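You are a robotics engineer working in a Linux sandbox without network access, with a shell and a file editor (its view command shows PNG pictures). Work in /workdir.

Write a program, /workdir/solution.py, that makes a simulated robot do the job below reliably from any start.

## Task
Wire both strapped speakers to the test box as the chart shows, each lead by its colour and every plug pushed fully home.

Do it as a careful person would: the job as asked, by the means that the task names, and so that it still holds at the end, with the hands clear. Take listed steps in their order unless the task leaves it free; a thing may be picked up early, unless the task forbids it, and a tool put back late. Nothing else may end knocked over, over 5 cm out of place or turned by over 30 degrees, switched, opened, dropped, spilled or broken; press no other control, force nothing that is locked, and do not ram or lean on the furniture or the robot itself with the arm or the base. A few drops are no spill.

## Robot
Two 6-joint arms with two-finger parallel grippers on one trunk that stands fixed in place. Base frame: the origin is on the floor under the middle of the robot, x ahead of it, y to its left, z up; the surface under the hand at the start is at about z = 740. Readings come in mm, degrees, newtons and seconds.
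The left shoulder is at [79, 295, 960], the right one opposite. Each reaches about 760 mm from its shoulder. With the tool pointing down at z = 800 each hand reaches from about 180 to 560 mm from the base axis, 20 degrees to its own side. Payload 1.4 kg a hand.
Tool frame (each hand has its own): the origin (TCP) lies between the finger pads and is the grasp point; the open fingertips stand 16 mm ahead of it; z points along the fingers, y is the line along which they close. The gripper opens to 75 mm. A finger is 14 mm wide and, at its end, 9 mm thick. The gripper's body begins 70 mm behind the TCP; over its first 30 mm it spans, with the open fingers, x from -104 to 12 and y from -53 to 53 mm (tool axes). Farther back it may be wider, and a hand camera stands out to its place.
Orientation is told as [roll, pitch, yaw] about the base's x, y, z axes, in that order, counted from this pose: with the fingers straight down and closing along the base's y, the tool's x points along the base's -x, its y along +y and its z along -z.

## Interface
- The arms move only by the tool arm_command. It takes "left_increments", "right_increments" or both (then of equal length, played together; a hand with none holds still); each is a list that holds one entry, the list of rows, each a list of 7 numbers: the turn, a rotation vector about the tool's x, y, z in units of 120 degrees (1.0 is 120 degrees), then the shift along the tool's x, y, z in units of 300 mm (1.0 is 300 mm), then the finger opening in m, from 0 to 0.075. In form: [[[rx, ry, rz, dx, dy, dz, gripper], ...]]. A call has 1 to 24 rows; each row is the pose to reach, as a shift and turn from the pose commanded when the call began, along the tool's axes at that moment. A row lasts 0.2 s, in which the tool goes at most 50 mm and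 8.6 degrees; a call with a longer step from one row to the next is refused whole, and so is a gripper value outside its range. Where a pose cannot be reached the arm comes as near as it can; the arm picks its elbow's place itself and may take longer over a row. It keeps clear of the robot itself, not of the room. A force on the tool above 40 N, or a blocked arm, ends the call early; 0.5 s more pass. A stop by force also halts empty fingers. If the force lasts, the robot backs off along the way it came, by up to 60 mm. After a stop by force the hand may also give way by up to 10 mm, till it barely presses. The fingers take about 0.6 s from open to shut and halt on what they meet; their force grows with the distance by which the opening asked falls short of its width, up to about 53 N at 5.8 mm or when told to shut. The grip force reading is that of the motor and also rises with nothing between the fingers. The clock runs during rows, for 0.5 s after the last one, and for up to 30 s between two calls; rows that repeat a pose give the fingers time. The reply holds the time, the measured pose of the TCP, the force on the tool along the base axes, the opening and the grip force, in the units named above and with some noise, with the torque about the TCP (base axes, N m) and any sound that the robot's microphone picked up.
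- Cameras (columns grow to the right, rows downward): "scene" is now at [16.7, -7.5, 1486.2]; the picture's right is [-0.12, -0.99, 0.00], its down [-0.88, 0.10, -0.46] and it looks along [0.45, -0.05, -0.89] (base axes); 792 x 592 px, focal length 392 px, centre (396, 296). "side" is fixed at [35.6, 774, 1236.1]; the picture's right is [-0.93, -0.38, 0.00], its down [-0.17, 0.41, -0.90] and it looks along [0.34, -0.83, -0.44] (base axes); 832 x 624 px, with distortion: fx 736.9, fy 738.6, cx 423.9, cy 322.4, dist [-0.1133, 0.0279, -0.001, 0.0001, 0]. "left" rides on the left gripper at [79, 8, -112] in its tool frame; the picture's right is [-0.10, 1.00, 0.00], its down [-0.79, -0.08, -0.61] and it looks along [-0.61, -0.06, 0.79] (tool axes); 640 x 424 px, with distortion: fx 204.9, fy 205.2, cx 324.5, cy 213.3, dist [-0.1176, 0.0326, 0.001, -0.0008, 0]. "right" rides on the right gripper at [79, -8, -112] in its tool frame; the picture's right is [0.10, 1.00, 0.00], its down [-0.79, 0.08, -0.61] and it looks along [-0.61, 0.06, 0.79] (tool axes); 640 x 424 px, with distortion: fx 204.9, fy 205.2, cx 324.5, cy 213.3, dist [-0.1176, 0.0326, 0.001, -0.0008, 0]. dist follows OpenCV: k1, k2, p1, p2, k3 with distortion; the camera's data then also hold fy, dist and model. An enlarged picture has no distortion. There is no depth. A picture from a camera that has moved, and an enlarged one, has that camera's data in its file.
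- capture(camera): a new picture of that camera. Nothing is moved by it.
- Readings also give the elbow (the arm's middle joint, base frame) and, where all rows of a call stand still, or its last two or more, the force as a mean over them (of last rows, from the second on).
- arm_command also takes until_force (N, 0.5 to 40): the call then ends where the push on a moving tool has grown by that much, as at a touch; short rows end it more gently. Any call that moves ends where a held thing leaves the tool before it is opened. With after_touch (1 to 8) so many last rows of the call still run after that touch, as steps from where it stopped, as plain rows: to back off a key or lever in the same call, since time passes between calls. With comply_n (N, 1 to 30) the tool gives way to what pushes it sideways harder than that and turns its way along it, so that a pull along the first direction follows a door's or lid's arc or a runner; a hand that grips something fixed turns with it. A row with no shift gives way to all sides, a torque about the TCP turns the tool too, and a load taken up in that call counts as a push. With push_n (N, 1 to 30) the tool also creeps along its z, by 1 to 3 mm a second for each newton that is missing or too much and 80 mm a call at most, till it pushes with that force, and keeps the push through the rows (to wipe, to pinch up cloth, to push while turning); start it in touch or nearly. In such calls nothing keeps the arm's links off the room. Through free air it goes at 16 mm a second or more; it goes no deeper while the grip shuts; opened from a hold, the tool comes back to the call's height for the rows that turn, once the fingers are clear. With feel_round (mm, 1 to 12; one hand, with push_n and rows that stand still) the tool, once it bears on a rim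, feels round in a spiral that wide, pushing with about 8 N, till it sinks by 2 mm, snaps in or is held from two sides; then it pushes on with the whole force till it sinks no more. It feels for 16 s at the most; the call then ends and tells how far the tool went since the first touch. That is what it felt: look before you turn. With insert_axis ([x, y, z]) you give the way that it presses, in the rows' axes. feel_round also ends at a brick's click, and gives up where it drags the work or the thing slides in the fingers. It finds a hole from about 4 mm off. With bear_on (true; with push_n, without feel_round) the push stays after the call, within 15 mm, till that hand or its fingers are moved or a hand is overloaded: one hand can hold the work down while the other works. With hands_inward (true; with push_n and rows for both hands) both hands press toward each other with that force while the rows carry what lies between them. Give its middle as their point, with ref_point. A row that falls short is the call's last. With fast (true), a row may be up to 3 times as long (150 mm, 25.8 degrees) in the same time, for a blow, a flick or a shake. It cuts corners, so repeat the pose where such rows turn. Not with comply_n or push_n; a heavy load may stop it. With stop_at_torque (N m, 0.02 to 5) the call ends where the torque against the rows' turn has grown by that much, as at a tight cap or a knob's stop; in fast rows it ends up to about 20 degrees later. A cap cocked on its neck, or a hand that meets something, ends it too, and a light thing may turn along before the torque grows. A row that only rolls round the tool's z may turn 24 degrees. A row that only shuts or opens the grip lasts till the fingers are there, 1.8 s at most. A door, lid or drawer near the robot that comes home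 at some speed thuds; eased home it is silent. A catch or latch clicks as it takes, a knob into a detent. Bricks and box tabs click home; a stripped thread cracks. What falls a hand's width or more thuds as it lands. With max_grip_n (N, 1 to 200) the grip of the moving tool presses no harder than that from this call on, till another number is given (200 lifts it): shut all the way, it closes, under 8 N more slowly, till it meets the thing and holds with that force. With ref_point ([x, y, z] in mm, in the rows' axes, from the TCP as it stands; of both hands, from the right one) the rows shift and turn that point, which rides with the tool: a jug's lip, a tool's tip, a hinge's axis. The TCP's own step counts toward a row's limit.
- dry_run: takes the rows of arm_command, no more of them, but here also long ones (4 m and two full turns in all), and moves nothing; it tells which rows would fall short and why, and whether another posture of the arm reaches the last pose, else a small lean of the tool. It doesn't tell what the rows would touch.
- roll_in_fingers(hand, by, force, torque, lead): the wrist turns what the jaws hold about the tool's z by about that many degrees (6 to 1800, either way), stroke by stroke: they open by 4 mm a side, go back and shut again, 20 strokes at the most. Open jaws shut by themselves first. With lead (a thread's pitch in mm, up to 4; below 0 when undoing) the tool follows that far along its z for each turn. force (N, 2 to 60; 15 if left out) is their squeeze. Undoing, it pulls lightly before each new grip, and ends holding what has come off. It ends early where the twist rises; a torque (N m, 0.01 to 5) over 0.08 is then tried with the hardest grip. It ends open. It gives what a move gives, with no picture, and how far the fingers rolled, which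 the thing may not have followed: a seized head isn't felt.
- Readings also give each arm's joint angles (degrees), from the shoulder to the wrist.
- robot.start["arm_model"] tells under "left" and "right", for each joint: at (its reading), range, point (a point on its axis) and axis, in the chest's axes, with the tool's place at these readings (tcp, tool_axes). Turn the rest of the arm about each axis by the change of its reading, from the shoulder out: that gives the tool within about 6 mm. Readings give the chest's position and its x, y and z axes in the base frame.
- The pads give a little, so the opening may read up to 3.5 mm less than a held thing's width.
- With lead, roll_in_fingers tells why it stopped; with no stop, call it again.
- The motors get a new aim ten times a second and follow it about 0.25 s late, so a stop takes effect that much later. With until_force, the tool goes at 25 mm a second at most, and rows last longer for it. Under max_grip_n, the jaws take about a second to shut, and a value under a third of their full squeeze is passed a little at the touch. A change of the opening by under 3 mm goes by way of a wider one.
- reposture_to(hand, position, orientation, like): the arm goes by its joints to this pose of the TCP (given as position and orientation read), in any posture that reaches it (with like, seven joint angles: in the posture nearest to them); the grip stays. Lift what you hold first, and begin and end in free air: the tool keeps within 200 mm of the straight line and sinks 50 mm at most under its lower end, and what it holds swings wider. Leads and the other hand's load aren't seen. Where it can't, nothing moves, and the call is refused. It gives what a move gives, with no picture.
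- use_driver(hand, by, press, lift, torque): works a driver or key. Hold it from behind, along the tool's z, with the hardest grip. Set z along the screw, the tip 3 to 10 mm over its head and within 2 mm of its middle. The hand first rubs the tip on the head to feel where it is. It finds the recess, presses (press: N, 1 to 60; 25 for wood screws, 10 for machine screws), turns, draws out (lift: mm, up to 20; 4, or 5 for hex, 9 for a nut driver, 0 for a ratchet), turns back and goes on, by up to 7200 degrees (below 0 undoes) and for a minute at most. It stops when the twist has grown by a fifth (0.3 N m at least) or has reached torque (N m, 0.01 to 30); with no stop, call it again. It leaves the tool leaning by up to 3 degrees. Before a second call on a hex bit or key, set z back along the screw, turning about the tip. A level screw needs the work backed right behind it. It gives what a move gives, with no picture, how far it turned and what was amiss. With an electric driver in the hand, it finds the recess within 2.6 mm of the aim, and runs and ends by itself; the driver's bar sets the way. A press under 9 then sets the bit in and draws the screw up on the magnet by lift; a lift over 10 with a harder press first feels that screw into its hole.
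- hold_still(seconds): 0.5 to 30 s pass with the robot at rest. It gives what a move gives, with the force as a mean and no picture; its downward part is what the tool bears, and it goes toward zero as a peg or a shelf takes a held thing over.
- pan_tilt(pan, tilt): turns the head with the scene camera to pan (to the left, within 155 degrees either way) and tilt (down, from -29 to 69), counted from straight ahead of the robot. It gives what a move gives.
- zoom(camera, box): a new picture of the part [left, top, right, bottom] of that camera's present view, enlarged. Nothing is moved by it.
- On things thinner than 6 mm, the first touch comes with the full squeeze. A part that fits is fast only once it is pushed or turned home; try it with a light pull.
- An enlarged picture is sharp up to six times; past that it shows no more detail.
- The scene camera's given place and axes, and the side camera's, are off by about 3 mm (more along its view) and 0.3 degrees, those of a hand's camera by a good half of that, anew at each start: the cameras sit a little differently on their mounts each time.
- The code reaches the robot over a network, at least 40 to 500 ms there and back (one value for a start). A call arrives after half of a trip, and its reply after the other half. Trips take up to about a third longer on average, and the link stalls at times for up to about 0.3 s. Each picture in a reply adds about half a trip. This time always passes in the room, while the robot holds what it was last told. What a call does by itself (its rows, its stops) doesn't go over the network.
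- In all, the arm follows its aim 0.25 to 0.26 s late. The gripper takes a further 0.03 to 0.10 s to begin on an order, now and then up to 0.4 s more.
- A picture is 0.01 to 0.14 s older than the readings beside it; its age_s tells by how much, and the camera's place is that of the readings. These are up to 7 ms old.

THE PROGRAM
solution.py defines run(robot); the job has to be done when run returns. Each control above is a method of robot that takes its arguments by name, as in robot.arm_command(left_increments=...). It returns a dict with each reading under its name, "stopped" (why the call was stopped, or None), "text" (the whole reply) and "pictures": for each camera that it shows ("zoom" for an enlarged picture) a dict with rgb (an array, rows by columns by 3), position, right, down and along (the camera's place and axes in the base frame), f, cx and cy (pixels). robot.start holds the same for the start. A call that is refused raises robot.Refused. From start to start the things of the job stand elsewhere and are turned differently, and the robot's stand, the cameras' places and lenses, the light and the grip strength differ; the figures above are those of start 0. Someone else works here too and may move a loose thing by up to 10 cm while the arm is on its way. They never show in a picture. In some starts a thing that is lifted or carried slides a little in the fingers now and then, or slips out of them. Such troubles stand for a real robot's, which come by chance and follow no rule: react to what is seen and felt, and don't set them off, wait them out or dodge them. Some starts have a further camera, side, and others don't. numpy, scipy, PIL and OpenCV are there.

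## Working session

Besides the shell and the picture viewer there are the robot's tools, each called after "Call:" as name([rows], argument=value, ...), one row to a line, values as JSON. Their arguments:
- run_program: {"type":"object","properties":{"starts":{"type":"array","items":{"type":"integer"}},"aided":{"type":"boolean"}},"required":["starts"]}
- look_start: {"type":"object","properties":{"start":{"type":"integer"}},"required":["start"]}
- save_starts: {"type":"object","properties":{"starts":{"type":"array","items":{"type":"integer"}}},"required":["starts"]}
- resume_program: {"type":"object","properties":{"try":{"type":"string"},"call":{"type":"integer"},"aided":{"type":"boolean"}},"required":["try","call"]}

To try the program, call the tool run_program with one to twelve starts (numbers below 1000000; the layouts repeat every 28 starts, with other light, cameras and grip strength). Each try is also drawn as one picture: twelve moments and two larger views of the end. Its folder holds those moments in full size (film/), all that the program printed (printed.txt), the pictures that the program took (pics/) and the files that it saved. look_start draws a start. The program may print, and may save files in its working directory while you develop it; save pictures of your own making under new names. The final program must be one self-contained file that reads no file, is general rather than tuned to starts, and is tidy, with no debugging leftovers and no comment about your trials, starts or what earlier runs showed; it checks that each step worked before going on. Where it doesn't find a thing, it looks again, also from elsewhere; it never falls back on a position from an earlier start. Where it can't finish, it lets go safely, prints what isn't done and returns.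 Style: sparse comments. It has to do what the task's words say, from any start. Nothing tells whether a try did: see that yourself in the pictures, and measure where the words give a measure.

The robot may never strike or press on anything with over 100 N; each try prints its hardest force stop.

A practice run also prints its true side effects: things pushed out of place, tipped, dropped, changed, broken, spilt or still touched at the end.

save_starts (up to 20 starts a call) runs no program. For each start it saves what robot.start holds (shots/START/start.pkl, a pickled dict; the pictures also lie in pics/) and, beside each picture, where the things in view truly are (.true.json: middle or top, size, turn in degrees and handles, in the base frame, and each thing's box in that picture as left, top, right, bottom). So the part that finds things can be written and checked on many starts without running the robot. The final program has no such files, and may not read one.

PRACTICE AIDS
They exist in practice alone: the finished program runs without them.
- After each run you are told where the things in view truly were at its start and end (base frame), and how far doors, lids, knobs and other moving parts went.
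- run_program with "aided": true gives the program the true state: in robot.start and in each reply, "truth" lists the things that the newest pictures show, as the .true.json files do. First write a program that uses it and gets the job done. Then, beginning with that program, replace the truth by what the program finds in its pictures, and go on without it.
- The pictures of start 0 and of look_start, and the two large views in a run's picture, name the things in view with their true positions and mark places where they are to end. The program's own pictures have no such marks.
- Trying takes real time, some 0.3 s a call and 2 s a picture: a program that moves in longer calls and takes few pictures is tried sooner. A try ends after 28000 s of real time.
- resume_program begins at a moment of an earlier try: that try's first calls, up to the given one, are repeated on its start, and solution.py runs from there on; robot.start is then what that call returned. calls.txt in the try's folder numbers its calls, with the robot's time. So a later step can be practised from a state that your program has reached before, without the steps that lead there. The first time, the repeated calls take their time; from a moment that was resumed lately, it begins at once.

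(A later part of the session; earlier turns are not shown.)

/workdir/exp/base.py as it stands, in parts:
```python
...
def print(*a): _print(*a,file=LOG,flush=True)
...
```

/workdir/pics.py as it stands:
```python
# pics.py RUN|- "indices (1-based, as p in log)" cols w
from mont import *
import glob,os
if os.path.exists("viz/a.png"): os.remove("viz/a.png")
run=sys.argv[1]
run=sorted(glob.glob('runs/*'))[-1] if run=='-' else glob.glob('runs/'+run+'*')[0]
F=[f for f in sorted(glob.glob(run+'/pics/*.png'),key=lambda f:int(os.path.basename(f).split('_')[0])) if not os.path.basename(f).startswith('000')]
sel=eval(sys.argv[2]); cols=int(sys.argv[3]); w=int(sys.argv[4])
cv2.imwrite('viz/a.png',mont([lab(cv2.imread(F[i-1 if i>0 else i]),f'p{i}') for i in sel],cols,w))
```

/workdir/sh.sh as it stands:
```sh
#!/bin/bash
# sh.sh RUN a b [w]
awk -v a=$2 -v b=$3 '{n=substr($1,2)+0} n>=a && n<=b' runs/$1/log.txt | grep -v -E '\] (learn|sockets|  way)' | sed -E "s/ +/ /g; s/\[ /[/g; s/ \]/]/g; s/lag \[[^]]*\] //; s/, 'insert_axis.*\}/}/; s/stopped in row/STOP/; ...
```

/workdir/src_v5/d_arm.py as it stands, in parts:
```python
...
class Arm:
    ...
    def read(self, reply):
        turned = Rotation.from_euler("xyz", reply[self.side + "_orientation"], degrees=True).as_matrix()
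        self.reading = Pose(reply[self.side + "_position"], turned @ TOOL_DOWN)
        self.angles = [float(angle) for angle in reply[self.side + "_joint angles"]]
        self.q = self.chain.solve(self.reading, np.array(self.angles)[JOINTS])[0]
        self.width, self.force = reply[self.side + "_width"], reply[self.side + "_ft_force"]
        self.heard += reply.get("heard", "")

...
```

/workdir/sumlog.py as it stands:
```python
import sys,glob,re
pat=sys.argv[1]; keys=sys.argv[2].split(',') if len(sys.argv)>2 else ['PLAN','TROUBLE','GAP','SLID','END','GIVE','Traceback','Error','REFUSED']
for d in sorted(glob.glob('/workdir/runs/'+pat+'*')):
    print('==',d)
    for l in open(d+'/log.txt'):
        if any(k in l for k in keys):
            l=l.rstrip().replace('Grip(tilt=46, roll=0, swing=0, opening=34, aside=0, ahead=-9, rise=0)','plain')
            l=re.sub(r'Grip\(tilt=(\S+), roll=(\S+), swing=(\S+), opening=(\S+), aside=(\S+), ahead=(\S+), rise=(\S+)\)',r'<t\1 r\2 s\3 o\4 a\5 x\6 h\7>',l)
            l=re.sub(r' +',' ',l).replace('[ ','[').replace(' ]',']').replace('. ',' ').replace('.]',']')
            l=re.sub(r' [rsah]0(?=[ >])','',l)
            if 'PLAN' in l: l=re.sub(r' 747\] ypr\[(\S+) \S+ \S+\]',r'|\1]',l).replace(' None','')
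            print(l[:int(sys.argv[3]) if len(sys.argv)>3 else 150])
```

Call:
run_program(starts=[116,117,123,130,131,132,134,135,136,138,115,119])

```text
start 116: the program ran to its end; ended at 1317 s after 1006 calls; force stops 3, the hardest at 40 N; side effects: none; picture: runs/026_start116/film.png
truly, at the start (base frame, mm): green audio lead middle [480.0, -307.0, 743.0]; green audio plug middle [437.0, -139.0, 747.0], turned 93.0 degrees; green audio plug middle [481.0, -134.0, 747.0], turned -21.0 degrees; blue audio lead middle [510.0, 309.0, 743.0]; blue audio plug middle [476.0, 141.0, 747.0], turned 102.0 degrees; blue audio plug middle [511.0, 133.0, 747.0], turned 85.0 degrees; red power lead middle [431.0, 216.0, 744.0]; red power plug middle [321.0, 81.0, 747.0], turned 61.0 degrees; red power plug middle [360.0, 63.0, 747.0], turned 148.0 degrees; yellow power lead middle [405.0, -139.0, 744.0]; yellow power plug middle [445.0, 26.0, 747.0], turned 65.0 degrees; yellow power plug middle [485.0, 9.0, 747.0], turned 83.0 degrees
truly, at the end (base frame, mm): green audio lead middle [387.0, 180.0, 757.0]; green audio plug middle [538.0, 343.0, 788.0], turned -77.0 degrees; green audio plug middle [538.0, 75.0, 788.0], turned 86.0 degrees; blue audio lead middle [427.0, 18.0, 765.0]; blue audio plug middle [538.0, 165.0, 788.0], turned -117.0 degrees; blue audio plug middle [538.0, -205.0, 788.0], turned -91.0 degrees; red power lead middle [398.0, 139.0, 761.0]; red power plug middle [536.0, 15.0, 788.0], turned -58.0 degrees; red power plug middle [536.0, 287.0, 788.0], turned -91.0 degrees; yellow power lead middle [374.0, -178.0, 757.0]; yellow power plug middle [536.0, -75.0, 788.0], turned -63.0 degrees; yellow power plug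 middle [536.0, -265.0, 788.0], turned 6.0 degrees
Trying again: the green plug doesn't enter HIGH
Trying again: the red cord isn't where it was
Trying again: the red plug has shifted in the fingers
All eight plugs are home.

start 117: the program ran to its end; ended at 867 s after 819 calls; force stops 0; side effects: none; picture: runs/026_start117/film.png
truly, at the start (base frame, mm): green audio lead middle [227.0, -285.0, 697.0]; green audio plug middle [303.0, -148.0, 747.0], turned -128.0 degrees; green audio plug middle [336.0, -177.0, 747.0], turned -130.0 degrees; blue audio lead middle [446.0, 149.0, 743.0]; blue audio plug middle [401.0, -5.0, 747.0], turned -78.0 degrees; blue audio plug middle [439.0, -27.0, 747.0], turned 79.0 degrees; red power lead middle [242.0, 99.0, 725.0]; red power plug middle [292.0, -62.0, 747.0], turned -74.0 degrees; red power plug middle [332.0, -43.0, 747.0], turned -145.0 degrees; yellow power lead middle [414.0, -320.0, 743.0]; yellow power plug middle [413.0, -148.0, 747.0], turned 97.0 degrees; yellow power plug middle [457.0, -154.0, 747.0], turned 128.0 degrees
truly, at the end (base frame, mm): green audio lead middle [384.0, 85.0, 761.0]; green audio plug middle [538.0, 243.0, 788.0], turned 174.0 degrees; green audio plug middle [538.0, -25.0, 788.0], turned -69.0 degrees; blue audio lead middle [429.0, -94.0, 764.0]; blue audio plug middle [538.0, -305.0, 788.0], turned 127.0 degrees; blue audio plug middle [538.0, 65.0, 788.0], turned -60.0 degrees; red power lead middle [406.0, 10.0, 764.0]; red power plug middle [536.0, -85.0, 788.0], turned 94.0 degrees; red power plug middle [536.0, 187.0, 788.0], turned -103.0 degrees; yellow power lead middle [375.0, -275.0, 756.0]; yellow power plug middle [536.0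, -175.0, 788.0], turned -4.0 degrees; yellow power plug middle [536.0, -365.0, 788.0], turned 60.0 degrees; radio module middle [25.0, 630.0, 760.0], turned 0.0 degrees
All eight plugs are home.

start 123: the program ran to its end; ended at 848 s after 687 calls; force stops 0; side effects: none; picture: runs/026_start123/film.png
truly, at the start (base frame, mm): green audio lead middle [235.0, -382.0, 742.0]; green audio plug middle [271.0, -212.0, 747.0], turned -19.0 degrees; green audio plug middle [313.0, -227.0, 747.0], turned -22.0 degrees; blue audio lead middle [415.0, 157.0, 743.0]; blue audio plug middle [387.0, 5.0, 747.0], turned -75.0 degrees; blue audio plug middle [425.0, -17.0, 747.0], turned 83.0 degrees; red power lead middle [281.0, 197.0, 743.0]; red power plug middle [284.0, 26.0, 747.0], turned 59.0 degrees; red power plug middle [327.0, 32.0, 747.0], turned 58.0 degrees; yellow power lead middle [392.0, -271.0, 743.0]; yellow power plug middle [343.0, -107.0, 747.0], turned 114.0 degrees; yellow power plug middle [386.0, -100.0, 747.0], turned 144.0 degrees
truly, at the end (base frame, mm): green audio lead middle [338.0, 77.0, 759.0]; green audio plug middle [488.0, 243.0, 788.0], turned 15.0 degrees; green audio plug middle [488.0, -25.0, 788.0], turned -79.0 degrees; blue audio lead middle [348.0, -123.0, 758.0]; blue audio plug middle [488.0, -305.0, 788.0], turned -163.0 degrees; blue audio plug middle [488.0, 65.0, 788.0], turned -111.0 degrees; red power lead middle [333.0, 55.0, 757.0]; red power plug middle [486.0, -85.0, 788.0], turned -101.0 degrees; red power plug middle [486.0, 187.0, 788.0], turned -176.0 degrees; yellow power lead middle [412.0, -331.0, 761.0]; yellow power plug middle [486.0, -175.0, 788.0], turned -165.0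 degrees; yellow power plug middle [486.0, -365.0, 788.0], turned 153.0 degrees; radio module middle [-25.0, 630.0, 760.0], turned 0.0 degrees
Trying again: another lead hung on the red plug
Trying again: the right arm was stopped: out of reach
All eight plugs are home.

start 130: the program ran to its end; ended at 720 s after 566 calls; force stops 0; side effects: none; picture: runs/026_start130/film.png
truly, at the start (base frame, mm): green audio lead middle [450.0, -420.0, 743.0]; green audio plug middle [332.0, -293.0, 747.0], turned 58.0 degrees; green audio plug middle [368.0, -267.0, 747.0], turned -77.0 degrees; blue audio lead middle [423.0, 151.0, 743.0]; blue audio plug middle [449.0, -21.0, 747.0], turned 59.0 degrees; blue audio plug middle [490.0, -7.0, 747.0], turned -11.0 degrees; red power lead middle [367.0, 158.0, 744.0]; red power plug middle [307.0, -5.0, 747.0], turned 41.0 degrees; red power plug middle [351.0, -10.0, 747.0], turned 89.0 degrees; yellow power lead middle [384.0, -339.0, 746.0]; yellow power plug middle [393.0, -175.0, 747.0], turned 55.0 degrees; yellow power plug middle [436.0, -180.0, 747.0], turned 90.0 degrees
truly, at the end (base frame, mm): green audio lead middle [382.0, 38.0, 759.0]; green audio plug middle [538.0, 193.0, 788.0], turned -146.0 degrees; green audio plug middle [538.0, -75.0, 788.0], turned -83.0 degrees; blue audio lead middle [397.0, -159.0, 759.0]; blue audio plug middle [538.0, -355.0, 788.0], turned -115.0 degrees; blue audio plug middle [538.0, 15.0, 788.0], turned -122.0 degrees; red power lead middle [385.0, 20.0, 757.0]; red power plug middle [536.0, -135.0, 788.0], turned 127.0 degrees; red power plug middle [536.0, 137.0, 788.0], turned -76.0 degrees; yellow power lead middle [376.0,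 -320.0, 758.0]; yellow power plug middle [536.0, -225.0, 788.0], turned -25.0 degrees; yellow power plug middle [536.0, -415.0, 788.0], turned 111.0 degrees; radio module middle [25.0, 580.0, 760.0], turned 0.0 degrees; main board middle [-70.0, 580.0, 757.0], turned 0.0 degrees; bar battery middle [-40.0, 660.0, 749.0], turned -90.0 degrees
All eight plugs are home.

start 131: the program ran to its end; ended at 714 s after 630 calls; force stops 0; side effects: none; picture: runs/026_start131/film.png
truly, at the start (base frame, mm): green audio lead middle [192.0, -355.0, 723.0]; green audio plug middle [261.0, -199.0, 747.0], turned -115.0 degrees; green audio plug middle [298.0, -224.0, 747.0], turned -56.0 degrees; blue audio lead middle [458.0, 118.0, 743.0]; blue audio plug middle [418.0, -45.0, 747.0], turned 72.0 degrees; blue audio plug middle [460.0, -58.0, 747.0], turned 70.0 degrees; red power lead middle [367.0, 103.0, 743.0]; red power plug middle [312.0, -59.0, 747.0], turned 39.0 degrees; red power plug middle [355.0, -68.0, 747.0], turned 38.0 degrees; yellow power lead middle [467.0, -426.0, 743.0]; yellow power plug middle [416.0, -262.0, 747.0], turned 114.0 degrees; yellow power plug middle [459.0, -254.0, 747.0], turned 145.0 degrees
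truly, at the end (base frame, mm): green audio lead middle [330.0, 53.0, 760.0]; green audio plug middle [488.0, 193.0, 788.0], turned 161.0 degrees; green audio plug middle [488.0, -75.0, 788.0], turned -63.0 degrees; blue audio lead middle [371.0, -131.0, 773.0]; blue audio plug middle [488.0, 15.0, 788.0], turned -94.0 degrees; blue audio plug middle [488.0, -355.0, 788.0], turned -91.0 degrees; red power lead middle [345.0, -27.0, 761.0]; red power plug middle [485.0, -135.0, 788.0], turned -70.0 degrees; red power plug middle [486.0, 137.0, 788.0], turned -36.0 degrees; yellow power lead middle [327.0, -315.0, 757.0]; yellow power plug middle [486.0, -225.0, 788.0], turned 37.0 degrees; yellow power plug middle [486.0, -415.0, 788.0], turned 68.0 degrees; radio module middle [-25.0, 580.0, 760.0], turned 0.0 degrees
All eight plugs are home.

start 132: the program ran to its end; ended at 653 s after 627 calls; force stops 0; side effects: none; picture: runs/026_start132/film.png
truly, at the start (base frame, mm): green audio lead middle [372.0, -249.0, 744.0]; green audio plug middle [304.0, -87.0, 747.0], turned 14.0 degrees; green audio plug middle [348.0, -79.0, 747.0], turned -74.0 degrees; blue audio lead middle [416.0, 174.0, 743.0]; blue audio plug middle [396.0, 2.0, 747.0], turned -56.0 degrees; blue audio plug middle [440.0, 2.0, 747.0], turned -59.0 degrees; red power lead middle [327.0, 180.0, 743.0]; red power plug middle [290.0, 13.0, 747.0], turned 45.0 degrees; red power plug middle [334.0, 9.0, 747.0], turned 45.0 degrees; yellow power lead middle [337.0, -239.0, 744.0]; yellow power plug middle [412.0, -80.0, 747.0], turned 104.0 degrees; yellow power plug middle [443.0, -117.0, 747.0], turned -114.0 degrees
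truly, at the end (base frame, mm): green audio lead middle [438.0, 82.0, 775.0]; green audio plug middle [538.0, 25.0, 788.0], turned -74.0 degrees; green audio plug middle [538.0, 293.0, 788.0], turned 86.0 degrees; blue audio lead middle [418.0, -33.0, 765.0]; blue audio plug middle [538.0, -255.0, 788.0], turned -119.0 degrees; blue audio plug middle [538.0, 115.0, 788.0], turned -107.0 degrees; red power lead middle [392.0, 114.0, 759.0]; red power plug middle [535.0, -35.0, 788.0], turned -31.0 degrees; red power plug middle [536.0, 237.0, 788.0], turned -81.0 degrees; yellow power lead middle [432.0, -133.0, 773.0]; yellow power plug middle [535.0, -125.0, 788.0], turned -128.0 degrees; yellow power plug middle [535.0, -314.0, 788.0], turned 98.0 degrees; radio module middle [25.0, 680.0, 760.0], turned 0.0 degrees
All eight plugs are home.

start 134: the program ran to its end; ended at 512 s after 495 calls; force stops 0; side effects: none; picture: runs/026_start134/film.png
truly, at the start (base frame, mm): green audio lead middle [249.0, -163.0, 729.0]; green audio plug middle [327.0, -10.0, 747.0], turned -82.0 degrees; green audio plug middle [363.0, -36.0, 747.0], turned -46.0 degrees; blue audio lead middle [473.0, 316.0, 743.0]; blue audio plug middle [425.0, 149.0, 747.0], turned -66.0 degrees; blue audio plug middle [469.0, 142.0, 747.0], turned -69.0 degrees; red power lead middle [365.0, 235.0, 743.0]; red power plug middle [328.0, 68.0, 747.0], turned 45.0 degrees; red power plug middle [372.0, 64.0, 747.0], turned 45.0 degrees; yellow power lead middle [365.0, -164.0, 743.0]; yellow power plug middle [426.0, -4.0, 747.0], turned 71.0 degrees; yellow power plug middle [465.0, -25.0, 747.0], turned 101.0 degrees
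truly, at the end (base frame, mm): green audio lead middle [402.0, 248.0, 760.0]; green audio plug middle [538.0, 393.0, 788.0], turned -98.0 degrees; green audio plug middle [538.0, 125.0, 788.0], turned -83.0 degrees; blue audio lead middle [430.0, 83.0, 760.0]; blue audio plug middle [538.0, -155.0, 788.0], turned 118.0 degrees; blue audio plug middle [538.0, 215.0, 788.0], turned -143.0 degrees; red power lead middle [400.0, 209.0, 758.0]; red power plug middle [535.0, 65.0, 788.0], turned -48.0 degrees; red power plug middle [536.0, 337.0, 788.0], turned 40.0 degrees; yellow power lead middle [375.0, -128.0, 757.0]; yellow power plug middle [535.0, -25.0, 788.0], turned -119.0 degrees; yellow power plug middle [535.0, -215.0, 788.0], turned 178.0 degrees
All eight plugs are home.

start 135: the program ran to its end; ended at 637 s after 538 calls; force stops 0; side effects: none; picture: runs/026_start135/film.png
truly, at the start (base frame, mm): green audio lead middle [277.0, -234.0, 742.0]; green audio plug middle [321.0, -66.0, 747.0], turned -18.0 degrees; green audio plug middle [362.0, -82.0, 747.0], turned -25.0 degrees; blue audio lead middle [433.0, 273.0, 743.0]; blue audio plug middle [448.0, 100.0, 747.0], turned -45.0 degrees; blue audio plug middle [491.0, 109.0, 747.0], turned -48.0 degrees; red power lead middle [355.0, 437.0, 743.0]; red power plug middle [346.0, 266.0, 747.0], turned 55.0 degrees; red power plug middle [390.0, 269.0, 747.0], turned 54.0 degrees; yellow power lead middle [390.0, -174.0, 743.0]; yellow power plug middle [407.0, -3.0, 747.0], turned 91.0 degrees; yellow power plug middle [450.0, -13.0, 747.0], turned 121.0 degrees
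truly, at the end (base frame, mm): green audio lead middle [381.0, 264.0, 758.0]; green audio plug middle [538.0, 393.0, 788.0], turned 11.0 degrees; green audio plug middle [538.0, 125.0, 788.0], turned 120.0 degrees; blue audio lead middle [399.0, 31.0, 759.0]; blue audio plug middle [538.0, -155.0, 788.0], turned 0.0 degrees; blue audio plug middle [538.0, 215.0, 788.0], turned -133.0 degrees; red power lead middle [399.0, 202.0, 759.0]; red power plug middle [535.0, 337.0, 788.0], turned 31.0 degrees; red power plug middle [536.0, 65.0, 788.0], turned -72.0 degrees; yellow power lead middle [375.0, -127.0, 757.0]; yellow power plug middle [536.0, -25.0, 788.0], turned -136.0 degrees; yellow power plug middle [536.0, -215.0, 788.0], turned 147.0 degrees
All eight plugs are home.

start 136: the program ran to its end; ended at 696 s after 688 calls; force stops 0; side effects: none; picture: runs/026_start136/film.png
truly, at the start (base frame, mm): green audio lead middle [306.0, -287.0, 743.0]; green audio plug middle [284.0, -114.0, 747.0], turned -55.0 degrees; green audio plug middle [328.0, -114.0, 747.0], turned -55.0 degrees; blue audio lead middle [466.0, 231.0, 743.0]; blue audio plug middle [449.0, 58.0, 747.0], turned -55.0 degrees; blue audio plug middle [493.0, 59.0, 747.0], turned -58.0 degrees; red power lead middle [349.0, 240.0, 743.0]; red power plug middle [343.0, 68.0, 747.0], turned 56.0 degrees; red power plug middle [387.0, 73.0, 747.0], turned 55.0 degrees; yellow power lead middle [405.0, -181.0, 743.0]; yellow power plug middle [405.0, -8.0, 747.0], turned 74.0 degrees; yellow power plug middle [441.0, -34.0, 747.0], turned 23.0 degrees; radio module middle [25.0, 680.0, 760.0], turned 0.0 degrees
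truly, at the end (base frame, mm): green audio lead middle [385.0, 131.0, 760.0]; green audio plug middle [538.0, 293.0, 788.0], turned 176.0 degrees; green audio plug middle [538.0, 25.0, 788.0], turned -81.0 degrees; blue audio lead middle [397.0, -64.0, 758.0]; blue audio plug middle [538.0, -255.0, 788.0], turned -109.0 degrees; blue audio plug middle [538.0, 115.0, 788.0], turned -100.0 degrees; red power lead middle [386.0, 119.0, 757.0]; red power plug middle [536.0, -35.0, 788.0], turned -61.0 degrees; red power plug middle [535.0, 237.0, 788.0], turned -32.0 degrees; yellow power lead middle [452.0, -302.0, 758.0]; yellow power plug middle [535.0, -125.0, 789.0], turned -173.0 degrees; yellow power plug middle [536.0, -315.0, 788.0], turned 109.0 degrees; radio module middle [25.0, 680.0, 760.0], turned 0.0 degrees
Trying again: another lead hung on the red plug
All eight plugs are home.

start 138: the program ran to its end; ended at 764 s after 633 calls; force stops 0; side effects: none; picture: runs/026_start138/film.png
truly, at the start (base frame, mm): green audio lead middle [382.0, -279.0, 743.0]; green audio plug middle [324.0, -116.0, 747.0], turned 101.0 degrees; green audio plug middle [354.0, -114.0, 747.0], turned -62.0 degrees; blue audio lead middle [397.0, 360.0, 743.0]; blue audio plug middle [456.0, 196.0, 747.0], turned -54.0 degrees; blue audio plug middle [495.0, 216.0, 747.0], turned 119.0 degrees; red power lead middle [344.0, 228.0, 743.0]; red power plug middle [307.0, 61.0, 747.0], turned -54.0 degrees; red power plug middle [351.0, 56.0, 747.0], turned 84.0 degrees; yellow power lead middle [442.0, -94.0, 743.0]; yellow power plug middle [467.0, 75.0, 747.0], turned -135.0 degrees; yellow power plug middle [509.0, 64.0, 747.0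], turned 82.0 degrees
truly, at the end (base frame, mm): green audio lead middle [382.0, 192.0, 759.0]; green audio plug middle [538.0, 343.0, 788.0], turned -175.0 degrees; green audio plug middle [538.0, 75.0, 788.0], turned -88.0 degrees; blue audio lead middle [405.0, 5.0, 766.0]; blue audio plug middle [538.0, -205.0, 788.0], turned 151.0 degrees; blue audio plug middle [538.0, 165.0, 788.0], turned 111.0 degrees; red power lead middle [383.0, 162.0, 759.0]; red power plug middle [535.0, 16.0, 789.0], turned -47.0 degrees; red power plug middle [536.0, 287.0, 788.0], turned 27.0 degrees; yellow power lead middle [398.0, -176.0, 758.0]; yellow power plug middle [536.0, -75.0, 788.0], turned -96.0 degrees; yellow power plug middle [536.0, -265.0, 788.0], turned -163.0 degrees
All eight plugs are home.

start 115: the program ran to its end; ended at 956 s after 1048 calls; force stops 1, the hardest at 40 N; side effects: none; picture: runs/026_start115/film.png
truly, at the start (base frame, mm): green audio lead middle [287.0, -249.0, 744.0]; green audio plug middle [226.0, -85.0, 747.0], turned 163.0 degrees; green audio plug middle [270.0, -78.0, 747.0], turned -135.0 degrees; blue audio lead middle [362.0, 235.0, 743.0]; blue audio plug middle [342.0, 77.0, 747.0], turned -69.0 degrees; blue audio plug middle [382.0, 60.0, 747.0], turned 87.0 degrees; red power lead middle [238.0, 328.0, 743.0]; red power plug middle [182.0, 166.0, 747.0], turned 39.0 degrees; red power plug middle [225.0, 157.0, 747.0], turned 38.0 degrees; yellow power lead middle [308.0, -278.0, 744.0]; yellow power plug middle [342.0, -111.0, 747.0], turned -179.0 degrees; yellow power plug middle [382.0, -124.0, 747.0], turned 128.0 degrees
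truly, at the end (base frame, mm): green audio lead middle [339.0, 122.0, 760.0]; green audio plug middle [438.0, 343.0, 788.0], turned 18.0 degrees; green audio plug middle [438.0, 75.0, 788.0], turned -54.0 degrees; blue audio lead middle [301.0, -32.0, 757.0]; blue audio plug middle [438.0, -205.0, 788.0], turned -171.0 degrees; blue audio plug middle [438.0, 165.0, 788.0], turned 179.0 degrees; red power lead middle [286.0, 159.0, 760.0]; red power plug middle [436.0, 15.0, 788.0], turned -72.0 degrees; red power plug middle [436.0, 287.0, 788.0], turned -176.0 degrees; yellow power lead middle [351.0, -66.0, 760.0]; yellow power plug middle [436.0, -75.0, 788.0], turned -77.0 degrees; yellow power plug middle [436.0, -265.0, 788.0], turned 57.0 degrees
Trying again: the fingers shut to 0.3 mm, not on the red cord
All eight plugs are home.

start 119: the program ran to its end; ended at 1102 s after 1394 calls; force stops 0; side effects: none; picture: runs/026_start119/film.png
truly, at the start (base frame, mm): green audio lead middle [226.0, -333.0, 743.0]; green audio plug middle [211.0, -159.0, 747.0], turned -91.0 degrees; green audio plug middle [255.0, -162.0, 747.0], turned -91.0 degrees; blue audio lead middle [416.0, 146.0, 777.0]; blue audio plug middle [336.0, 11.0, 747.0], turned 109.0 degrees; blue audio plug middle [373.0, -14.0, 747.0], turned 72.0 degrees; red power lead middle [286.0, 188.0, 743.0]; red power plug middle [191.0, 45.0, 747.0], turned 24.0 degrees; red power plug middle [231.0, 26.0, 747.0], turned 23.0 degrees; yellow power lead middle [229.0, -217.0, 743.0]; yellow power plug middle [253.0, -47.0, 747.0], turned 0.0 degrees; yellow power plug middle [296.0, -58.0, 747.0], turned 40.0 degrees
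truly, at the end (base frame, mm): green audio lead middle [332.0, 27.0, 760.0]; green audio plug middle [438.0, 243.0, 788.0], turned 52.0 degrees; green audio plug middle [438.0, -25.0, 788.0], turned -7.0 degrees; blue audio lead middle [341.0, -58.0, 766.0]; blue audio plug middle [438.0, 65.0, 788.0], turned -91.0 degrees; blue audio plug middle [438.0, -305.0, 788.0], turned -91.0 degrees; red power lead middle [288.0, 51.0, 757.0]; red power plug middle [436.0, -85.0, 788.0], turned -26.0 degrees; red power plug middle [436.0, 187.0, 788.0], turned 134.0 degrees; yellow power lead middle [336.0, -181.0, 764.0]; yellow power plug middle [436.0, -365.0, 788.0], turned 97.0 degrees; yellow power plug middle [436.0, -175.0, 788.0], turned -14.0 degrees; radio module middle [-75.0, 630.0, 760.0], turned 0.0 degrees
Trying again: the right arm was stopped: out of reach
Trying again: the left arm was stopped: out of reach
Trying again: the fingers shut to 0.0 mm, not on the green cord
All eight plugs are home.
```

```bash
cd /workdir && cp -r src src_v6 && python - <<'E'
import re,glob,collections
for f in sorted(glob.glob('runs/026_*/log.txt')):
    d=collections.defaultdict(list)
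    for l in open(f):
        m=re.match(r'\[(\d+) p\d+\] GAP (\d) \[\s*(\S+)',l)
        if m: d[int(m[2])].append(-float(m[3]))
    print(f[9:17],' '.join('%d:%s'%(k,'>'.join('%.1f'%g for g in v)) for k,v in sorted(d.items())))
E
grep -n -i -E "force|blocked" runs/026_start11[56]/log.txt | cut -c1-260 | head -20
```

```text
start115 0:0.4 1:0.6 2:0.1 4:-1.5 5:0.0 7:0.0 8:-0.0 9:0.4
start116 0:0.2 1:0.6 2:0.5 4:0.3 5:0.1 7:0.2 8:0.3 9:0.3
start117 0:0.4>0.3 1:1.5>1.4>0.2>0.2 2:2.4>2.4>-0.2>-0.2 4:-0.1>-0.1 5:0.2>0.2 7:0.3>0.3 8:0.0>0.1 9:0.4>0.4
start119 0:0.5>0.5 1:0.1>0.1 2:0.1>0.1 4:-0.0>0.1 5:-0.1>-0.1 7:0.3>0.3 8:5.0>0.0>0.1 9:0.7>0.7>0.2>0.3
start123 0:0.9>0.8>0.5>0.5 1:0.3>0.3 2:0.1>0.1 4:0.0>-0.0 5:0.1>0.1 7:-0.1>-0.1 8:0.4>0.4 9:0.0>0.0
start130 0:-0.1 1:0.2 2:0.1 4:0.4 5:0.3 7:0.1 8:0.1 9:0.3
start131 0:-0.2 1:0.3 2:0.2 4:-0.3 5:-0.0 7:-0.0 8:0.1 9:0.2
start132 0:0.1>0.1>0.1 1:1.0>1.0>0.1>0.1>0.1 2:0.4>0.4>0.4 4:0.3>0.3>0.3 5:0.3>0.3>0.3 7:0.2>0.2>0.2 8:0.5>0.7>0.7>-0.0>-0.0 9:0.6>0.6>0.6
start134 0:0.1 1:0.3 2:0.2 4:0.1 5:-0.1 7:0.1 8:0.6 9:0.2
start135 0:-0.1 1:0.1 2:0.2 4:-1.8 5:-0.3 7:0.2 8:-0.3 9:-0.5
start136 0:0.0>0.0 1:0.3>0.3 2:0.4>0.4 4:0.2>0.1 5:-0.1>-0.1 7:1.2>1.2>-0.1>-0.1 8:-0.2>-0.1 9:0.2>0.2
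start138 0:-0.2 1:0.5 2:0.6 4:0.2 5:0.2 7:0.3 8:0.4 9:0.3
runs/026_start115/log.txt:739:[929 p186]   mv l [212.9 361.6 757.5] ypr[75.9 -0.8  1.3] lag [0. 0. 0. 0. 0. 0.] F [0.0, 0.6, 0.0] w 12.5 stopped in row 1 (left hand): the force on the tool passed its limit at 40 N (the readings are from after the stop); the co
runs/026_start116/log.txt:280:[284 p74]   mv r [506.5  65.2 791.9] ypr[ 7.6 42.  -6.9] lag [0. 0. 0. 0. 0. 0.] F [-0.3, -0.3, -0.5] w 12.7 stopped in row 7 (right hand): the force on the tool passed its limit at 40 N (the readings are from after the stop); the
runs/026_start116/log.txt:315:[307 p78]   mv r [504.   66.3 787.7] ypr[ 7.4 47.4 -7.4] lag [0. 0. 0. 0. 0. 0.] F [2.1, 2.1, -0.2] w 12.7 stopped in row 16 (right hand): the force on the tool passed its limit at 40 N (the readings are from after the stop); the 
runs/026_start116/log.txt:345:[326 p80]   mv r [504.4  63.8 790. ] ypr[ 7.9 47.4 -8.9] lag [0. 0. 0. 0. 0. 0.] F [1.4, 1.2, -0.1] w 12.7 stopped in row 13 (right hand): the force on the tool passed its limit at 40 N (the readings are from after the stop); the 
```

```bash
cd /workdir && python sumlog.py 026_start116 PLAN,TROUBLE,DRAW,SLID,END 150; python sumlog.py 026_start119 PLAN,TROUBLE,DRAW,SLID,END 150
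```

```text
== /workdir/runs/026_start116
[61 p15] PLAN yellow [484.6 7.1|66.4] right plain 9
[112 p29] PLAN blue [476.2 141.2|-94.5] left <t46 o25 x-9> 2
[163 p42] PLAN yellow [444.1 24.2|66.6] right plain 7
[216 p56] PLAN green [480.8 -137|97.1] right <t23 o34 x-2> [464.8 40|90]
[244 p63] PLAN green [466.7 38.7|99.7] right plain 4
[328 p80] TROUBLE the green plug doesn't enter HIGH
[346 p82] PLAN green [451 136.4|53.2] left plain 4
[474 p96] PLAN blue [511.4 133.3|-97.6] left <t23 r17 o25 x7> [419.8 -20|-30]
[511 p104] PLAN red [359.7 60.9|-118.8] left <t46 o20 x-34 h0.0> [419.8 60|-30]
[529 p106] DRAW [19 29 -0] True
[548 p108] PLAN red [420.9 54|-57.4] left <t46 o13 x-106 h0.0> [434.8 120|-30]
[555 p110] TROUBLE the red cord isn't where it was
[564 p112] PLAN red [420.8 53.9|-57] left <t46 o34 x-2 h5> [434.8 120|-30]
[592 p119] PLAN red [431.2 110.7|-25.8] left plain 1
[617 p129] SLID [-0.1 -2.4 2.3] ypr[-6.9 6.6 45.2] 0.48
[617 p129] TROUBLE the red plug has shifted in the fingers
[634 p131] PLAN red [472.9 213.5|-7.6] left plain 1
[720 p149] PLAN blue [419.9 20.6|-70.1] left plain [434.8 100|15]
[750 p156] PLAN blue [439.1 95.1|-29.6] left <t46 o34 x-2> [434.8 160|0]
[778 p163] PLAN red [322.8 80.8|-120.1] left plain 5
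[829 p176] PLAN blue [472.9 82.8|-60.3] left <t46 o20 x-34 h0.0> [464.8 -160|-30]
[861 p180] PLAN blue [459 -156.3|-45.5] right plain 8
[918 p194] PLAN green [386.4 -110.6|70.1] right plain [374.8 -40|-45]
[935 p200] DRAW [-12 -33 0] True
[953 p203] PLAN green [384 -16.8|-7.6] left plain 0
[1006 p223] END real 1181 cpu 77 sim None
== /workdir/runs/026_start119
[72 p15] PLAN blue [372.3 -14.8|-123.9] left <t0 o34 x-2> [258.6 100|75]
[104 p22] PLAN blue [328.5 12.7|-117.1] left plain 2
[153 p35] PLAN yellow [293.6 -61.7|74.8] right plain 7
[197 p47] PLAN green [254.7 -168.4|94.2] right plain 4
[263 p64] PLAN yellow [251.1 -50.2|75.6] right plain 9
[315 p76] PLAN red [230.6 23.6|-124] left <t46 o34 x7> [318.6 0|-90]
[344 p83] PLAN red [320.5 3|-89.4] left plain 1
[396 p95] PLAN blue [260.3 96.2|19.2] left <t0 o34 x-2> [363.6 260|75]
[428 p102] PLAN blue [366.6 256.5|86.2] right <t46 o34 x7> [243.6 240|90]
[461 p111] PLAN blue [261.3 214.5|75.4] right plain 8
[489 p122] SLID [-0.2 2.7 3.4] ypr[1.5 6.2 0.3] 0.63
[620 p130] PLAN green [195.6 -162.5|71.5] right <t0 o75 a-24 x-2> [318.6 -60|30]
[624 p131] TROUBLE the right arm was stopped: out of reach
[806 p133] PLAN green [195.6 -162.5|71.5] left <t46 r-9 s180 o50 a-9 x-9> [243.6 -100|90]
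[810 p134] TROUBLE the left arm was stopped: out of reach
[997 p136] PLAN green [195.6 -162.5|71.5] left <t46 r-9 s180 o50 a-9 x7> [243.6 -100|90]
[1053 p144] PLAN green [238.6 -97.7|71.5] right <t0 o34 x-2> [318.6 -60|30]
[1089 p153] PLAN green [308.7 -57.1|44.6] right plain [363.6 260|15]
[1102 p157] DRAW [-25 -25 0] False
[1120 p160] PLAN green [334.3 202.2|56.3] right <t46 o13 x-106 h0.0> [363.6 260|60]
[1133 p162] TROUBLE the fingers shut to 0.0 mm, not on the green cord
[1143 p164] PLAN green [333.1 201.5|54.6] right <t46 r-17 o25 x-9> [363.6 260|60]
[1174 p171] PLAN green [354.3 228.7|63.3] right <t46 o25 x7 h5> [363.6 60|0]
[1207 p180] PLAN green [361.7 60.6|0.3] left plain 0
[1233 p191] SLID [1 -0.1 1.2] ypr[0.2 -1.8 0.4] 0.64
[1279 p197] PLAN red [185.3 40.8|-116.6] left <t46 o20 x-76 h0.0> [243.6 40|-90]
[1306 p201] PLAN red [237.6 36.5|-82.7] left plain 5
[1394 p238] END real 1166 cpu 86 sim None
```

```bash
cd /workdir && ./sh.sh 026_start115 915 935 190; echo; ./sh.sh 026_start116 262 330 170 | grep -v -E "learn|sockets"
```

```text
[916 p184] mv l [213.5 363.3 858.1] ypr[76.2 0. -0.1] F [1.3, 2.3, 3.5] w 20.6 
[917 p185] cord [0. -4.5 0.] ypr[0. -0. 0.] 0.73
[918 p185] mv l [215.5 360.8 797.4] ypr[76. -0.1 0.] F [-1.0, 1.7, 3.7] w 20.6 
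[919 p185] mv l [214.9 361.2 795.3] ypr[76.3 -0.3 0.4] F [0.3, 1.0, -0.6] w 20.6 
[920 p185] mv l [218.5 362.9 798.4] ypr[76.3 0.4 -0.5] F [1.2, -0.1, -3.2] w 20.6 
[921 p186] cord [0. 0. 0.] ypr[0. -0. 0.] 0.92
[922 p186] mv l [214.7 361.7 772.3] ypr[76.1 -0.2 0.2] F [-0.7, -1.2, 2.8] w 20.6 
[923 p186] mv l [215.4 360.6 770.8] ypr[76.3 -0.6 0.4] F [-2.0, -0.7, 0.6] w 20.6 
[924 p186] mv l [218.4 362.8 772.7] ypr[76.1 0.3 -0.2] F [0.4, 1.6, -1.7] w 20.6 
[925 p186] mv l [215.9 362.3 758.8] ypr[76.1 -0.1 0.1] F [-0.8, -2.1, 3.9] w 20.6 
[926 p186] mv l [216.3 361.6 757.2] ypr[75.9 -0.1 0.] F [-1.4, 1.5, 5.1] w 20.6 
[927 p186] mv l [216. 362.2 757.8] ypr[76.2 -0.1 0.] F [-1.9, -0.5, 8.0] w 20.6 
[928 p186] mv l [216.3 361.8 757.3] ypr[76. -0.5 0.5] F [-2.2, 0.8, 16.9] w 20.6 
[929 p186] mv l [212.9 361.6 757.5] ypr[75.9 -0.8 1.3] F [0.0, 0.6, 0.0] w 12.5 STOP 1 (left hand): the force on the tool passed its limit at 40 N 
[930 p186] mv l [213.6 362.1 757.2] ypr[75.8 -0.6 1.2] F [-1.2, -1.3, 2.0] w 3.5 {'max_grip_n': 7} 
[930 p186] gentle 3.5
[931 p186] mv l [213.6 362. 757.3] ypr[75.8 -0.6 1.2] F [-1.0, -0.5, 0.4] w 2.2 {'max_grip_n': 200} 
[932 p186] mv l [214.6 362.7 808.8] ypr[76. -0.3 0.9] F [-0.9, -1.3, -4.9] w 2.2 
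[934 p186] mv l [352.6 210. 847.6] ypr[-0. 22.7 0.3] F [-1.6, 1.8, 1.2] w 1.9 
[935 p186] mv l [353.9 211. 767.8] ypr[-0.2 23.1 0.3] F [0.1, -0.7, 3.4] w 1.9 

[263 p69] mv r [464.3 71.3 837.3] ypr[0.3 45.8 -0.3] F [1.5, 2.0, 1.9] w 12.7 
[264 p69] mv r [463.8 74. 797.4] ypr[0.1 46. -0.2] F [4.7, 4.6, 0.9] w 12.7 
[266 p70] mv r [469.9 72.8 784.1] ypr[0.2 45.7 -0.4] F [-7.3, -10.3, 2.6] w 12.7 
[268 p72] disc (array([-0. , -0.01, 0.52]), np.float64(8.011385601477487))
[269 p72] mv r [483.5 73.1 797.5] ypr[-0.2 46.4 -0.2] F [-6.8, -7.6, 0.2] w 12.7 
[270 p72] mv r [492.2 72.9 797.7] ypr[-0.2 45.8 0.3] F [-5.7, -4.8, -0.1] w 12.7 
[272 p74] held [-0.4 0.4 2.5] ypr[-0.4 -3.7 0.3] 0.56
[273 p74] mv r [495. 72.2 790.8] ypr[1.3 49. -1.] F [1.0, 0.0, 1.9] w 12.7 
[274 p74] mv r [501.2 73. 794.9] ypr[0.4 49.9 -0.3] F [-5.4, -7.1, 1.3] w 12.7 
[275 p74] mv r [502.9 73.6 795.8] ypr[0.8 49.7 -0.8] F [-6.1, -5.5, 1.0] w 12.7 
[275 p74] tip [-1.32 0.84 1.05]
[276 p74] mv r [508. 73.8 794.9] ypr[0.3 49.8 -0.3] F [-7.4, -8.5, 2.0] w 12.7 
[276 p74] tip [3.81 0.96 0.27]
[277 p74] mv r [508.3 72.8 793.9] ypr[0.9 49.8 -0.7] F [-3.2, -3.3, 0.0] w 12.7 
[277 p74] tip [4.1 0.23 -0.71]
[278 p74] mv r [509.9 72.1 794.] ypr[0.6 49.9 -0.5] F [-3.6, -0.3, 1.3] w 12.7 
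[278 p74] push 2.5 [5.72 -0.55 -0.54] 
[279 p74] mv r [510.5 71.7 794.7] ypr[0.5 50. -0.3] F [-6.1, -0.1, -0.6] w 12.7 
[279 p74] push 5 [6.34 -0.96 0.24] 
[280 p74] mv r [511. 71. 794.8] ypr[0.6 49.7 -0.4] F [-13.0, -9.2, 1.7] w 12.7 
[280 p74] push 7.5 [6.78 -1.65 0.12] 
[281 p74] mv r [512.7 70.8 796.] ypr[3.1 47.5 -3.1] F [-19.4, -10.2, 2.4] w 12.7 {'push_n': 8} 
[281 p74] push 8 [8.23 -1.72 -0.37] 
[282 p74] mv r [514.4 69.8 797.2] ypr[4.4 46.6 -4.3] F [-20.6, -5.6, 4.4] w 12.7 {'push_n': 11} 
[282 p74] push 11 [9.79 -2.5 0.16] 
[283 p74] mv r [516.2 69.4 797.8] ypr[5.5 45.4 -5.6] F [-28.8, -9.4, 5.3] w 12.7 {'push_n': 14} 
[283 p74] push 14 [11.37 -2.96 -0.2] 
[284 p74] mv r [506.5 65.2 791.9] ypr[7.6 42. -6.9] F [-0.3, -0.3, -0.5] w 12.7 STOP 7 (right hand): the force on the tool passed its limit at 40 N 
[284 p74] push 16 [1.09 -6.5 -8.72] 
[285 p74] mv r [506.5 67.1 791.7] ypr[7.6 42.3 -6.7] F [-5.2, -6.3, 0.8] w 12.7 relax 
[286 p74] mv r [490.3 65.3 779.5] ypr[1.7 49.1 -1.5] F [7.1, 7.6, -2.9] w 12.7 
[287 p74] mv r [467.6 72.1 782.3] ypr[1. 49.3 -0.8] F [7.2, 9.2, -3.7] w 12.7 
[289 p76] disc (array([0. , 1.04, 0.18]), np.float64(8.094213057724746))
[290 p76] mv r [482.3 73.6 794.8] ypr[0.3 49.9 -0.2] F [-5.5, -3.7, 1.2] w 12.7 
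[291 p76] mv r [493.1 73.3 795.2] ypr[0.6 49.6 -0.5] F [-6.8, -6.8, 1.2] w 12.7 
[293 p78] held [-0.2 -0. 3.3] ypr[-0.1 -7.3 0.1] 0.63
[294 p78] mv r [494.8 74. 791.9] ypr[0.5 52.8 -0.6] F [3.6, 3.2, 1.8] w 12.7 
[295 p78] mv r [498.3 72.2 789.9] ypr[0.7 53.1 -0.8] F [-4.5, -4.1, 1.5] w 12.7 
[296 p78] mv r [501.3 75.3 794.2] ypr[0.2 53.3 -0.1] F [-5.2, -5.4, 1.0] w 12.7 
[297 p78] mv r [500.2 73.9 791.9] ypr[0.1 53.2 -0.2] F [2.3, 3.8, 1.3] w 12.7 
[298 p78] mv r [501.9 72.1 790.8] ypr[0.5 53.1 -0.8] F [-4.6, -5.1, 0.6] w 12.7 
[298 p78] tip [-1.88 -2.23 -2.29]
[299 p78] mv r [505.7 73.9 792.9] ypr[0.1 53. -0.2] F [-7.1, -8.2, 2.0] w 12.7 
[299 p78] tip [1.92 -0.31 -0.25]
[300 p78] mv r [507.8 74.5 792.9] ypr[-0. 53.1 -0.1] F [-4.4, -5.5, 4.1] w 12.7 
[300 p78] tip [4.04 0.3 -0.1]
[301 p78] mv r [508.7 74.1 793.3] ypr[0.4 53.3 -0.5] F [-6.0, -3.9, 1.3] w 12.7 
[301 p78] push 2.5 [4.96 -0.04 0.36] 
[302 p78] mv r [509.3 73.8 794.] ypr[0.2 53.5 -0.3] F [-2.6, 4.9, 1.1] w 12.7 
[302 p78] push 5 [5.6 -0.35 1.21] 
[303 p78] mv r [510. 73. 793.6] ypr[-0. 53.5 -0.3] F [-13.0, -4.9, 3.2] w 12.7 
[303 p78] push 7.5 [6.3 -1.39 0.8] 
[304 p78] mv r [511.3 72.3 794.] ypr[2.1 52.4 -2.3] F [-18.7, -8.4, 3.5] w 12.7 {'push_n': 8} 
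[304 p78] push 8 [7.46 -1.67 0.37] 
[305 p78] mv r [512.8 71.9 794.1] ypr[3.6 51.6 -3.8] F [-24.1, -9.6, 5.5] w 12.7 {'push_n': 11} 
[305 p78] push 11 [8.88 -2.01 -0.14] 
[306 p78] mv r [513.9 71.3 794.9] ypr[4.4 51.3 -4.6] F [-26.8, -6.7, 6.4] w 12.7 {'push_n': 14} 
[306 p78] push 14 [9.95 -2.53 0.44] 
[307 p78] mv r [504. 66.3 787.7] ypr[7.4 47.4 -7.4] F [2.1, 2.1, -0.2] w 12.7 STOP 16 (right hand): the force on the tool passed its limit at 40 N 
[307 p78] push 16 [-0.41 -7.04 -9.78] 
[308 p78] mv r [503.8 66.9 787.6] ypr[7.4 47.6 -7.4] F [3.4, 3.7, -1.2] w 12.7 relax 
[309 p78] mv r [489.7 64.9 776.5] ypr[0.9 52.5 -1.] F [0.4, 0.3, -0.7] w 12.7 
[310 p78] mv r [489.6 73.8 790.6] ypr[0.9 53. -1.] F [0.4, -2.2, -3.1] w 12.7 
[312 p80] held [-0. 0. 3.2] ypr[0.6 -7.6 0.3] 0.7
[313 p80] mv r [496.1 72.2 795.6] ypr[-0.3 53.4 -0.6] F [-0.7, 0.3, 0.4] w 12.7 
[314 p80] mv r [501.6 77.1 798.] ypr[-0.9 54. 0.1] F [-5.7, -6.4, 2.2] w 12.7 
[315 p80] mv r [499.7 72.3 793.4] ypr[0. 53.4 -1.] F [1.1, 2.0, 0.9] w 12.7 
[316 p80] mv r [499.6 73.1 793.2] ypr[0.2 53.3 -1.] F [-4.5, -6.7, 1.8] w 12.7 
[317 p80] mv r [503.3 76.4 796.9] ypr[-0.5 53.8 -0.2] F [-5.0, -5.1, 0.5] w 12.7 
[317 p80] tip [-0.16 2.04 4.11]
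[318 p80] mv r [505.2 74.7 796.8] ypr[-0.7 53.8 0.] F [-2.2, -0.3, 2.0] w 12.7 
[318 p80] tip [1.73 0.34 4.03]
[319 p80] mv r [506.9 73.7 793.5] ypr[-0.4 53.3 -0.5] F [-9.4, -10.6, 3.5] w 12.7 
[319 p80] tip [3.35 -0.71 0.35]
[320 p80] mv r [509.4 72.6 795.] ypr[-0.4 53.6 -0.5] F [0.5, 5.3, 0.4] w 12.7 
[320 p80] push 2.5 [5.91 -1.83 2.05] 
[321 p80] mv r [509.8 71.8 794.6] ypr[-0.1 53.6 -0.8] F [-4.7, -0.9, 2.4] w 12.7 
[321 p80] push 5 [6.31 -2.59 1.65] 
[322 p80] mv r [510.8 71.4 795.2] ypr[-0.1 53.8 -0.9] F [-6.1, 1.5, 0.8] w 12.7 
[322 p80] push 7.5 [7.34 -3.04 2.31] 
[323 p80] mv r [512.1 70.8 795.6] ypr[2.6 52.5 -3.6] F [-17.1, -5.5, 5.7] w 12.7 {'push_n': 8} 
[323 p80] push 8 [8.49 -3.42 1.82] 
[324 p80] mv r [513.7 70.1 796.2] ypr[4. 51.7 -5.3] F [-23.6, -8.9, 5.8] w 12.7 {'push_n': 11} 
[324 p80] push 11 [10. -4.03 1.81] 
[325 p80] mv r [514.8 69.5 796.6] ypr[4.8 51.1 -6.1] F [-27.4, -9.5, 6.6] w 12.7 {'push_n': 14} 
[325 p80] push 14 [11.03 -4.64 1.78] 
[326 p80] mv r [504.4 63.8 790.] ypr[7.9 47.4 -8.9] F [1.4, 1.2, -0.1] w 12.7 STOP 13 (right hand): the force on the tool passed its limit at 40 N 
[326 p80] push 16 [0.14 -9.85 -7.72] 
[327 p80] mv r [504.4 65.5 790.4] ypr[7.8 47.7 -8.5] F [3.9, 2.6, 1.1] w 12.7 relax 
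[328 p80] mv r [489.8 64.4 781.2] ypr[0.5 52.6 -1.3] F [7.3, 9.0, -3.6] w 12.7 
[328 p80] TROUBLE the green plug doesn't enter HIGH
[329 p80] mv r [463.8 64.1 780.2] ypr[0.7 52.6 -1.7] F [6.0, 6.3, -2.9] w 12.7 
```

```bash
cd /workdir && python pics.py 026_start116 "[69,71,72,73,75,77]" 3 520
```

```text
(no output)
```

View /workdir/viz/a.png

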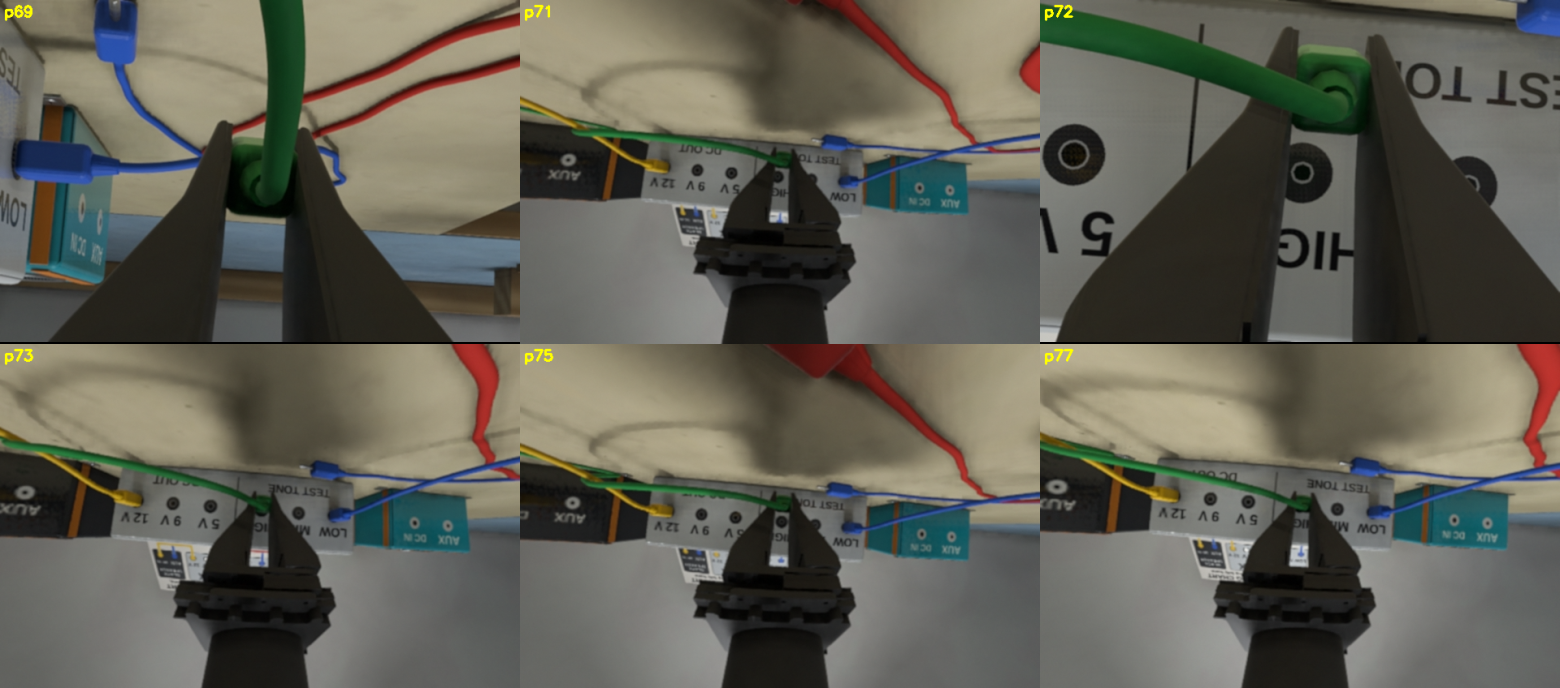

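```bash
cd /workdir && cat > t31.py <<'E'
import re,glob,sys
rows=[]
for f in sorted(glob.glob('runs/02[1-9]_*/log.txt')+glob.glob('runs/03*_*/log.txt')):
    L=open(f).read().split('\n'); cord=False; last=None; 
    for i,l in enumerate(L):
        if ' PLAN ' in l: cord=bool(re.search(r'ahead=-(34|52|76|106)',l)); tilt=re.search(r'tilt=(\d+)',l)[1]; done=False
        if cord and not done and ' mv ' in l:
            m=re.search(r'mv \w \[\s*(\S+)\s+(\S+)\s+(\S+?)\s*\].*F \[(\S+), (\S+), (\S+)\] w (\S+)',l)
            if 'max_grip_n' in l:
                ws=[re.search(r' w (\S+)',x)[1]+('!' if 'stopped' in x else '') for x in L[i:i+5] if 'max_grip_n' in x]
                rows.append((float(last[6]),float(last[3]),tilt,ws,f[5:18])); done=True
            else: last=m
for r in sorted(rows): print(r)
E
python t31.py | cut -c1-90 | awk 'NR%1==0' | head -90
```

```text
(6.0, 753.7, '46', ['3.3', '3.3'], '026_start116/')
(6.3, 753.8, '46', ['3.7', '1.8'], '026_start116/')
(7.3, 763.7, '0', ['3.5', '1.7'], '026_start117/')
(9.2, 758.5, '46', ['3.0', '3.0'], '026_start138/')
(9.4, 761.8, '0', ['3.2', '3.2'], '025_start114/')
(9.5, 758.7, '46', ['3.4', '1.5'], '026_start130/')
(10.0, 761.1, '46', ['3.7', '3.7'], '026_start135/')
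(10.9, 756.0, '46', ['2.3', '2.3'], '026_start132/')
(11.7, 758.6, '46', ['2.9', '2.9'], '026_start115/')
(12.1, 758.4, '46', ['1.3', '1.3'], '026_start138/')
(12.1, 760.2, '46', ['2.7', '2.7'], '026_start119/')
(12.2, 759.6, '46', ['0.0', '0.0', '12.1'], '026_start119/')
(15.6, 755.7, '0', ['3.4', '1.7'], '026_start115/')
(16.9, 757.3, '0', ['12.5!', '3.5', '2.2'], '026_start115/')
(20.1, 757.9, '46', ['17.2', '0.3'], '026_start115/')
```

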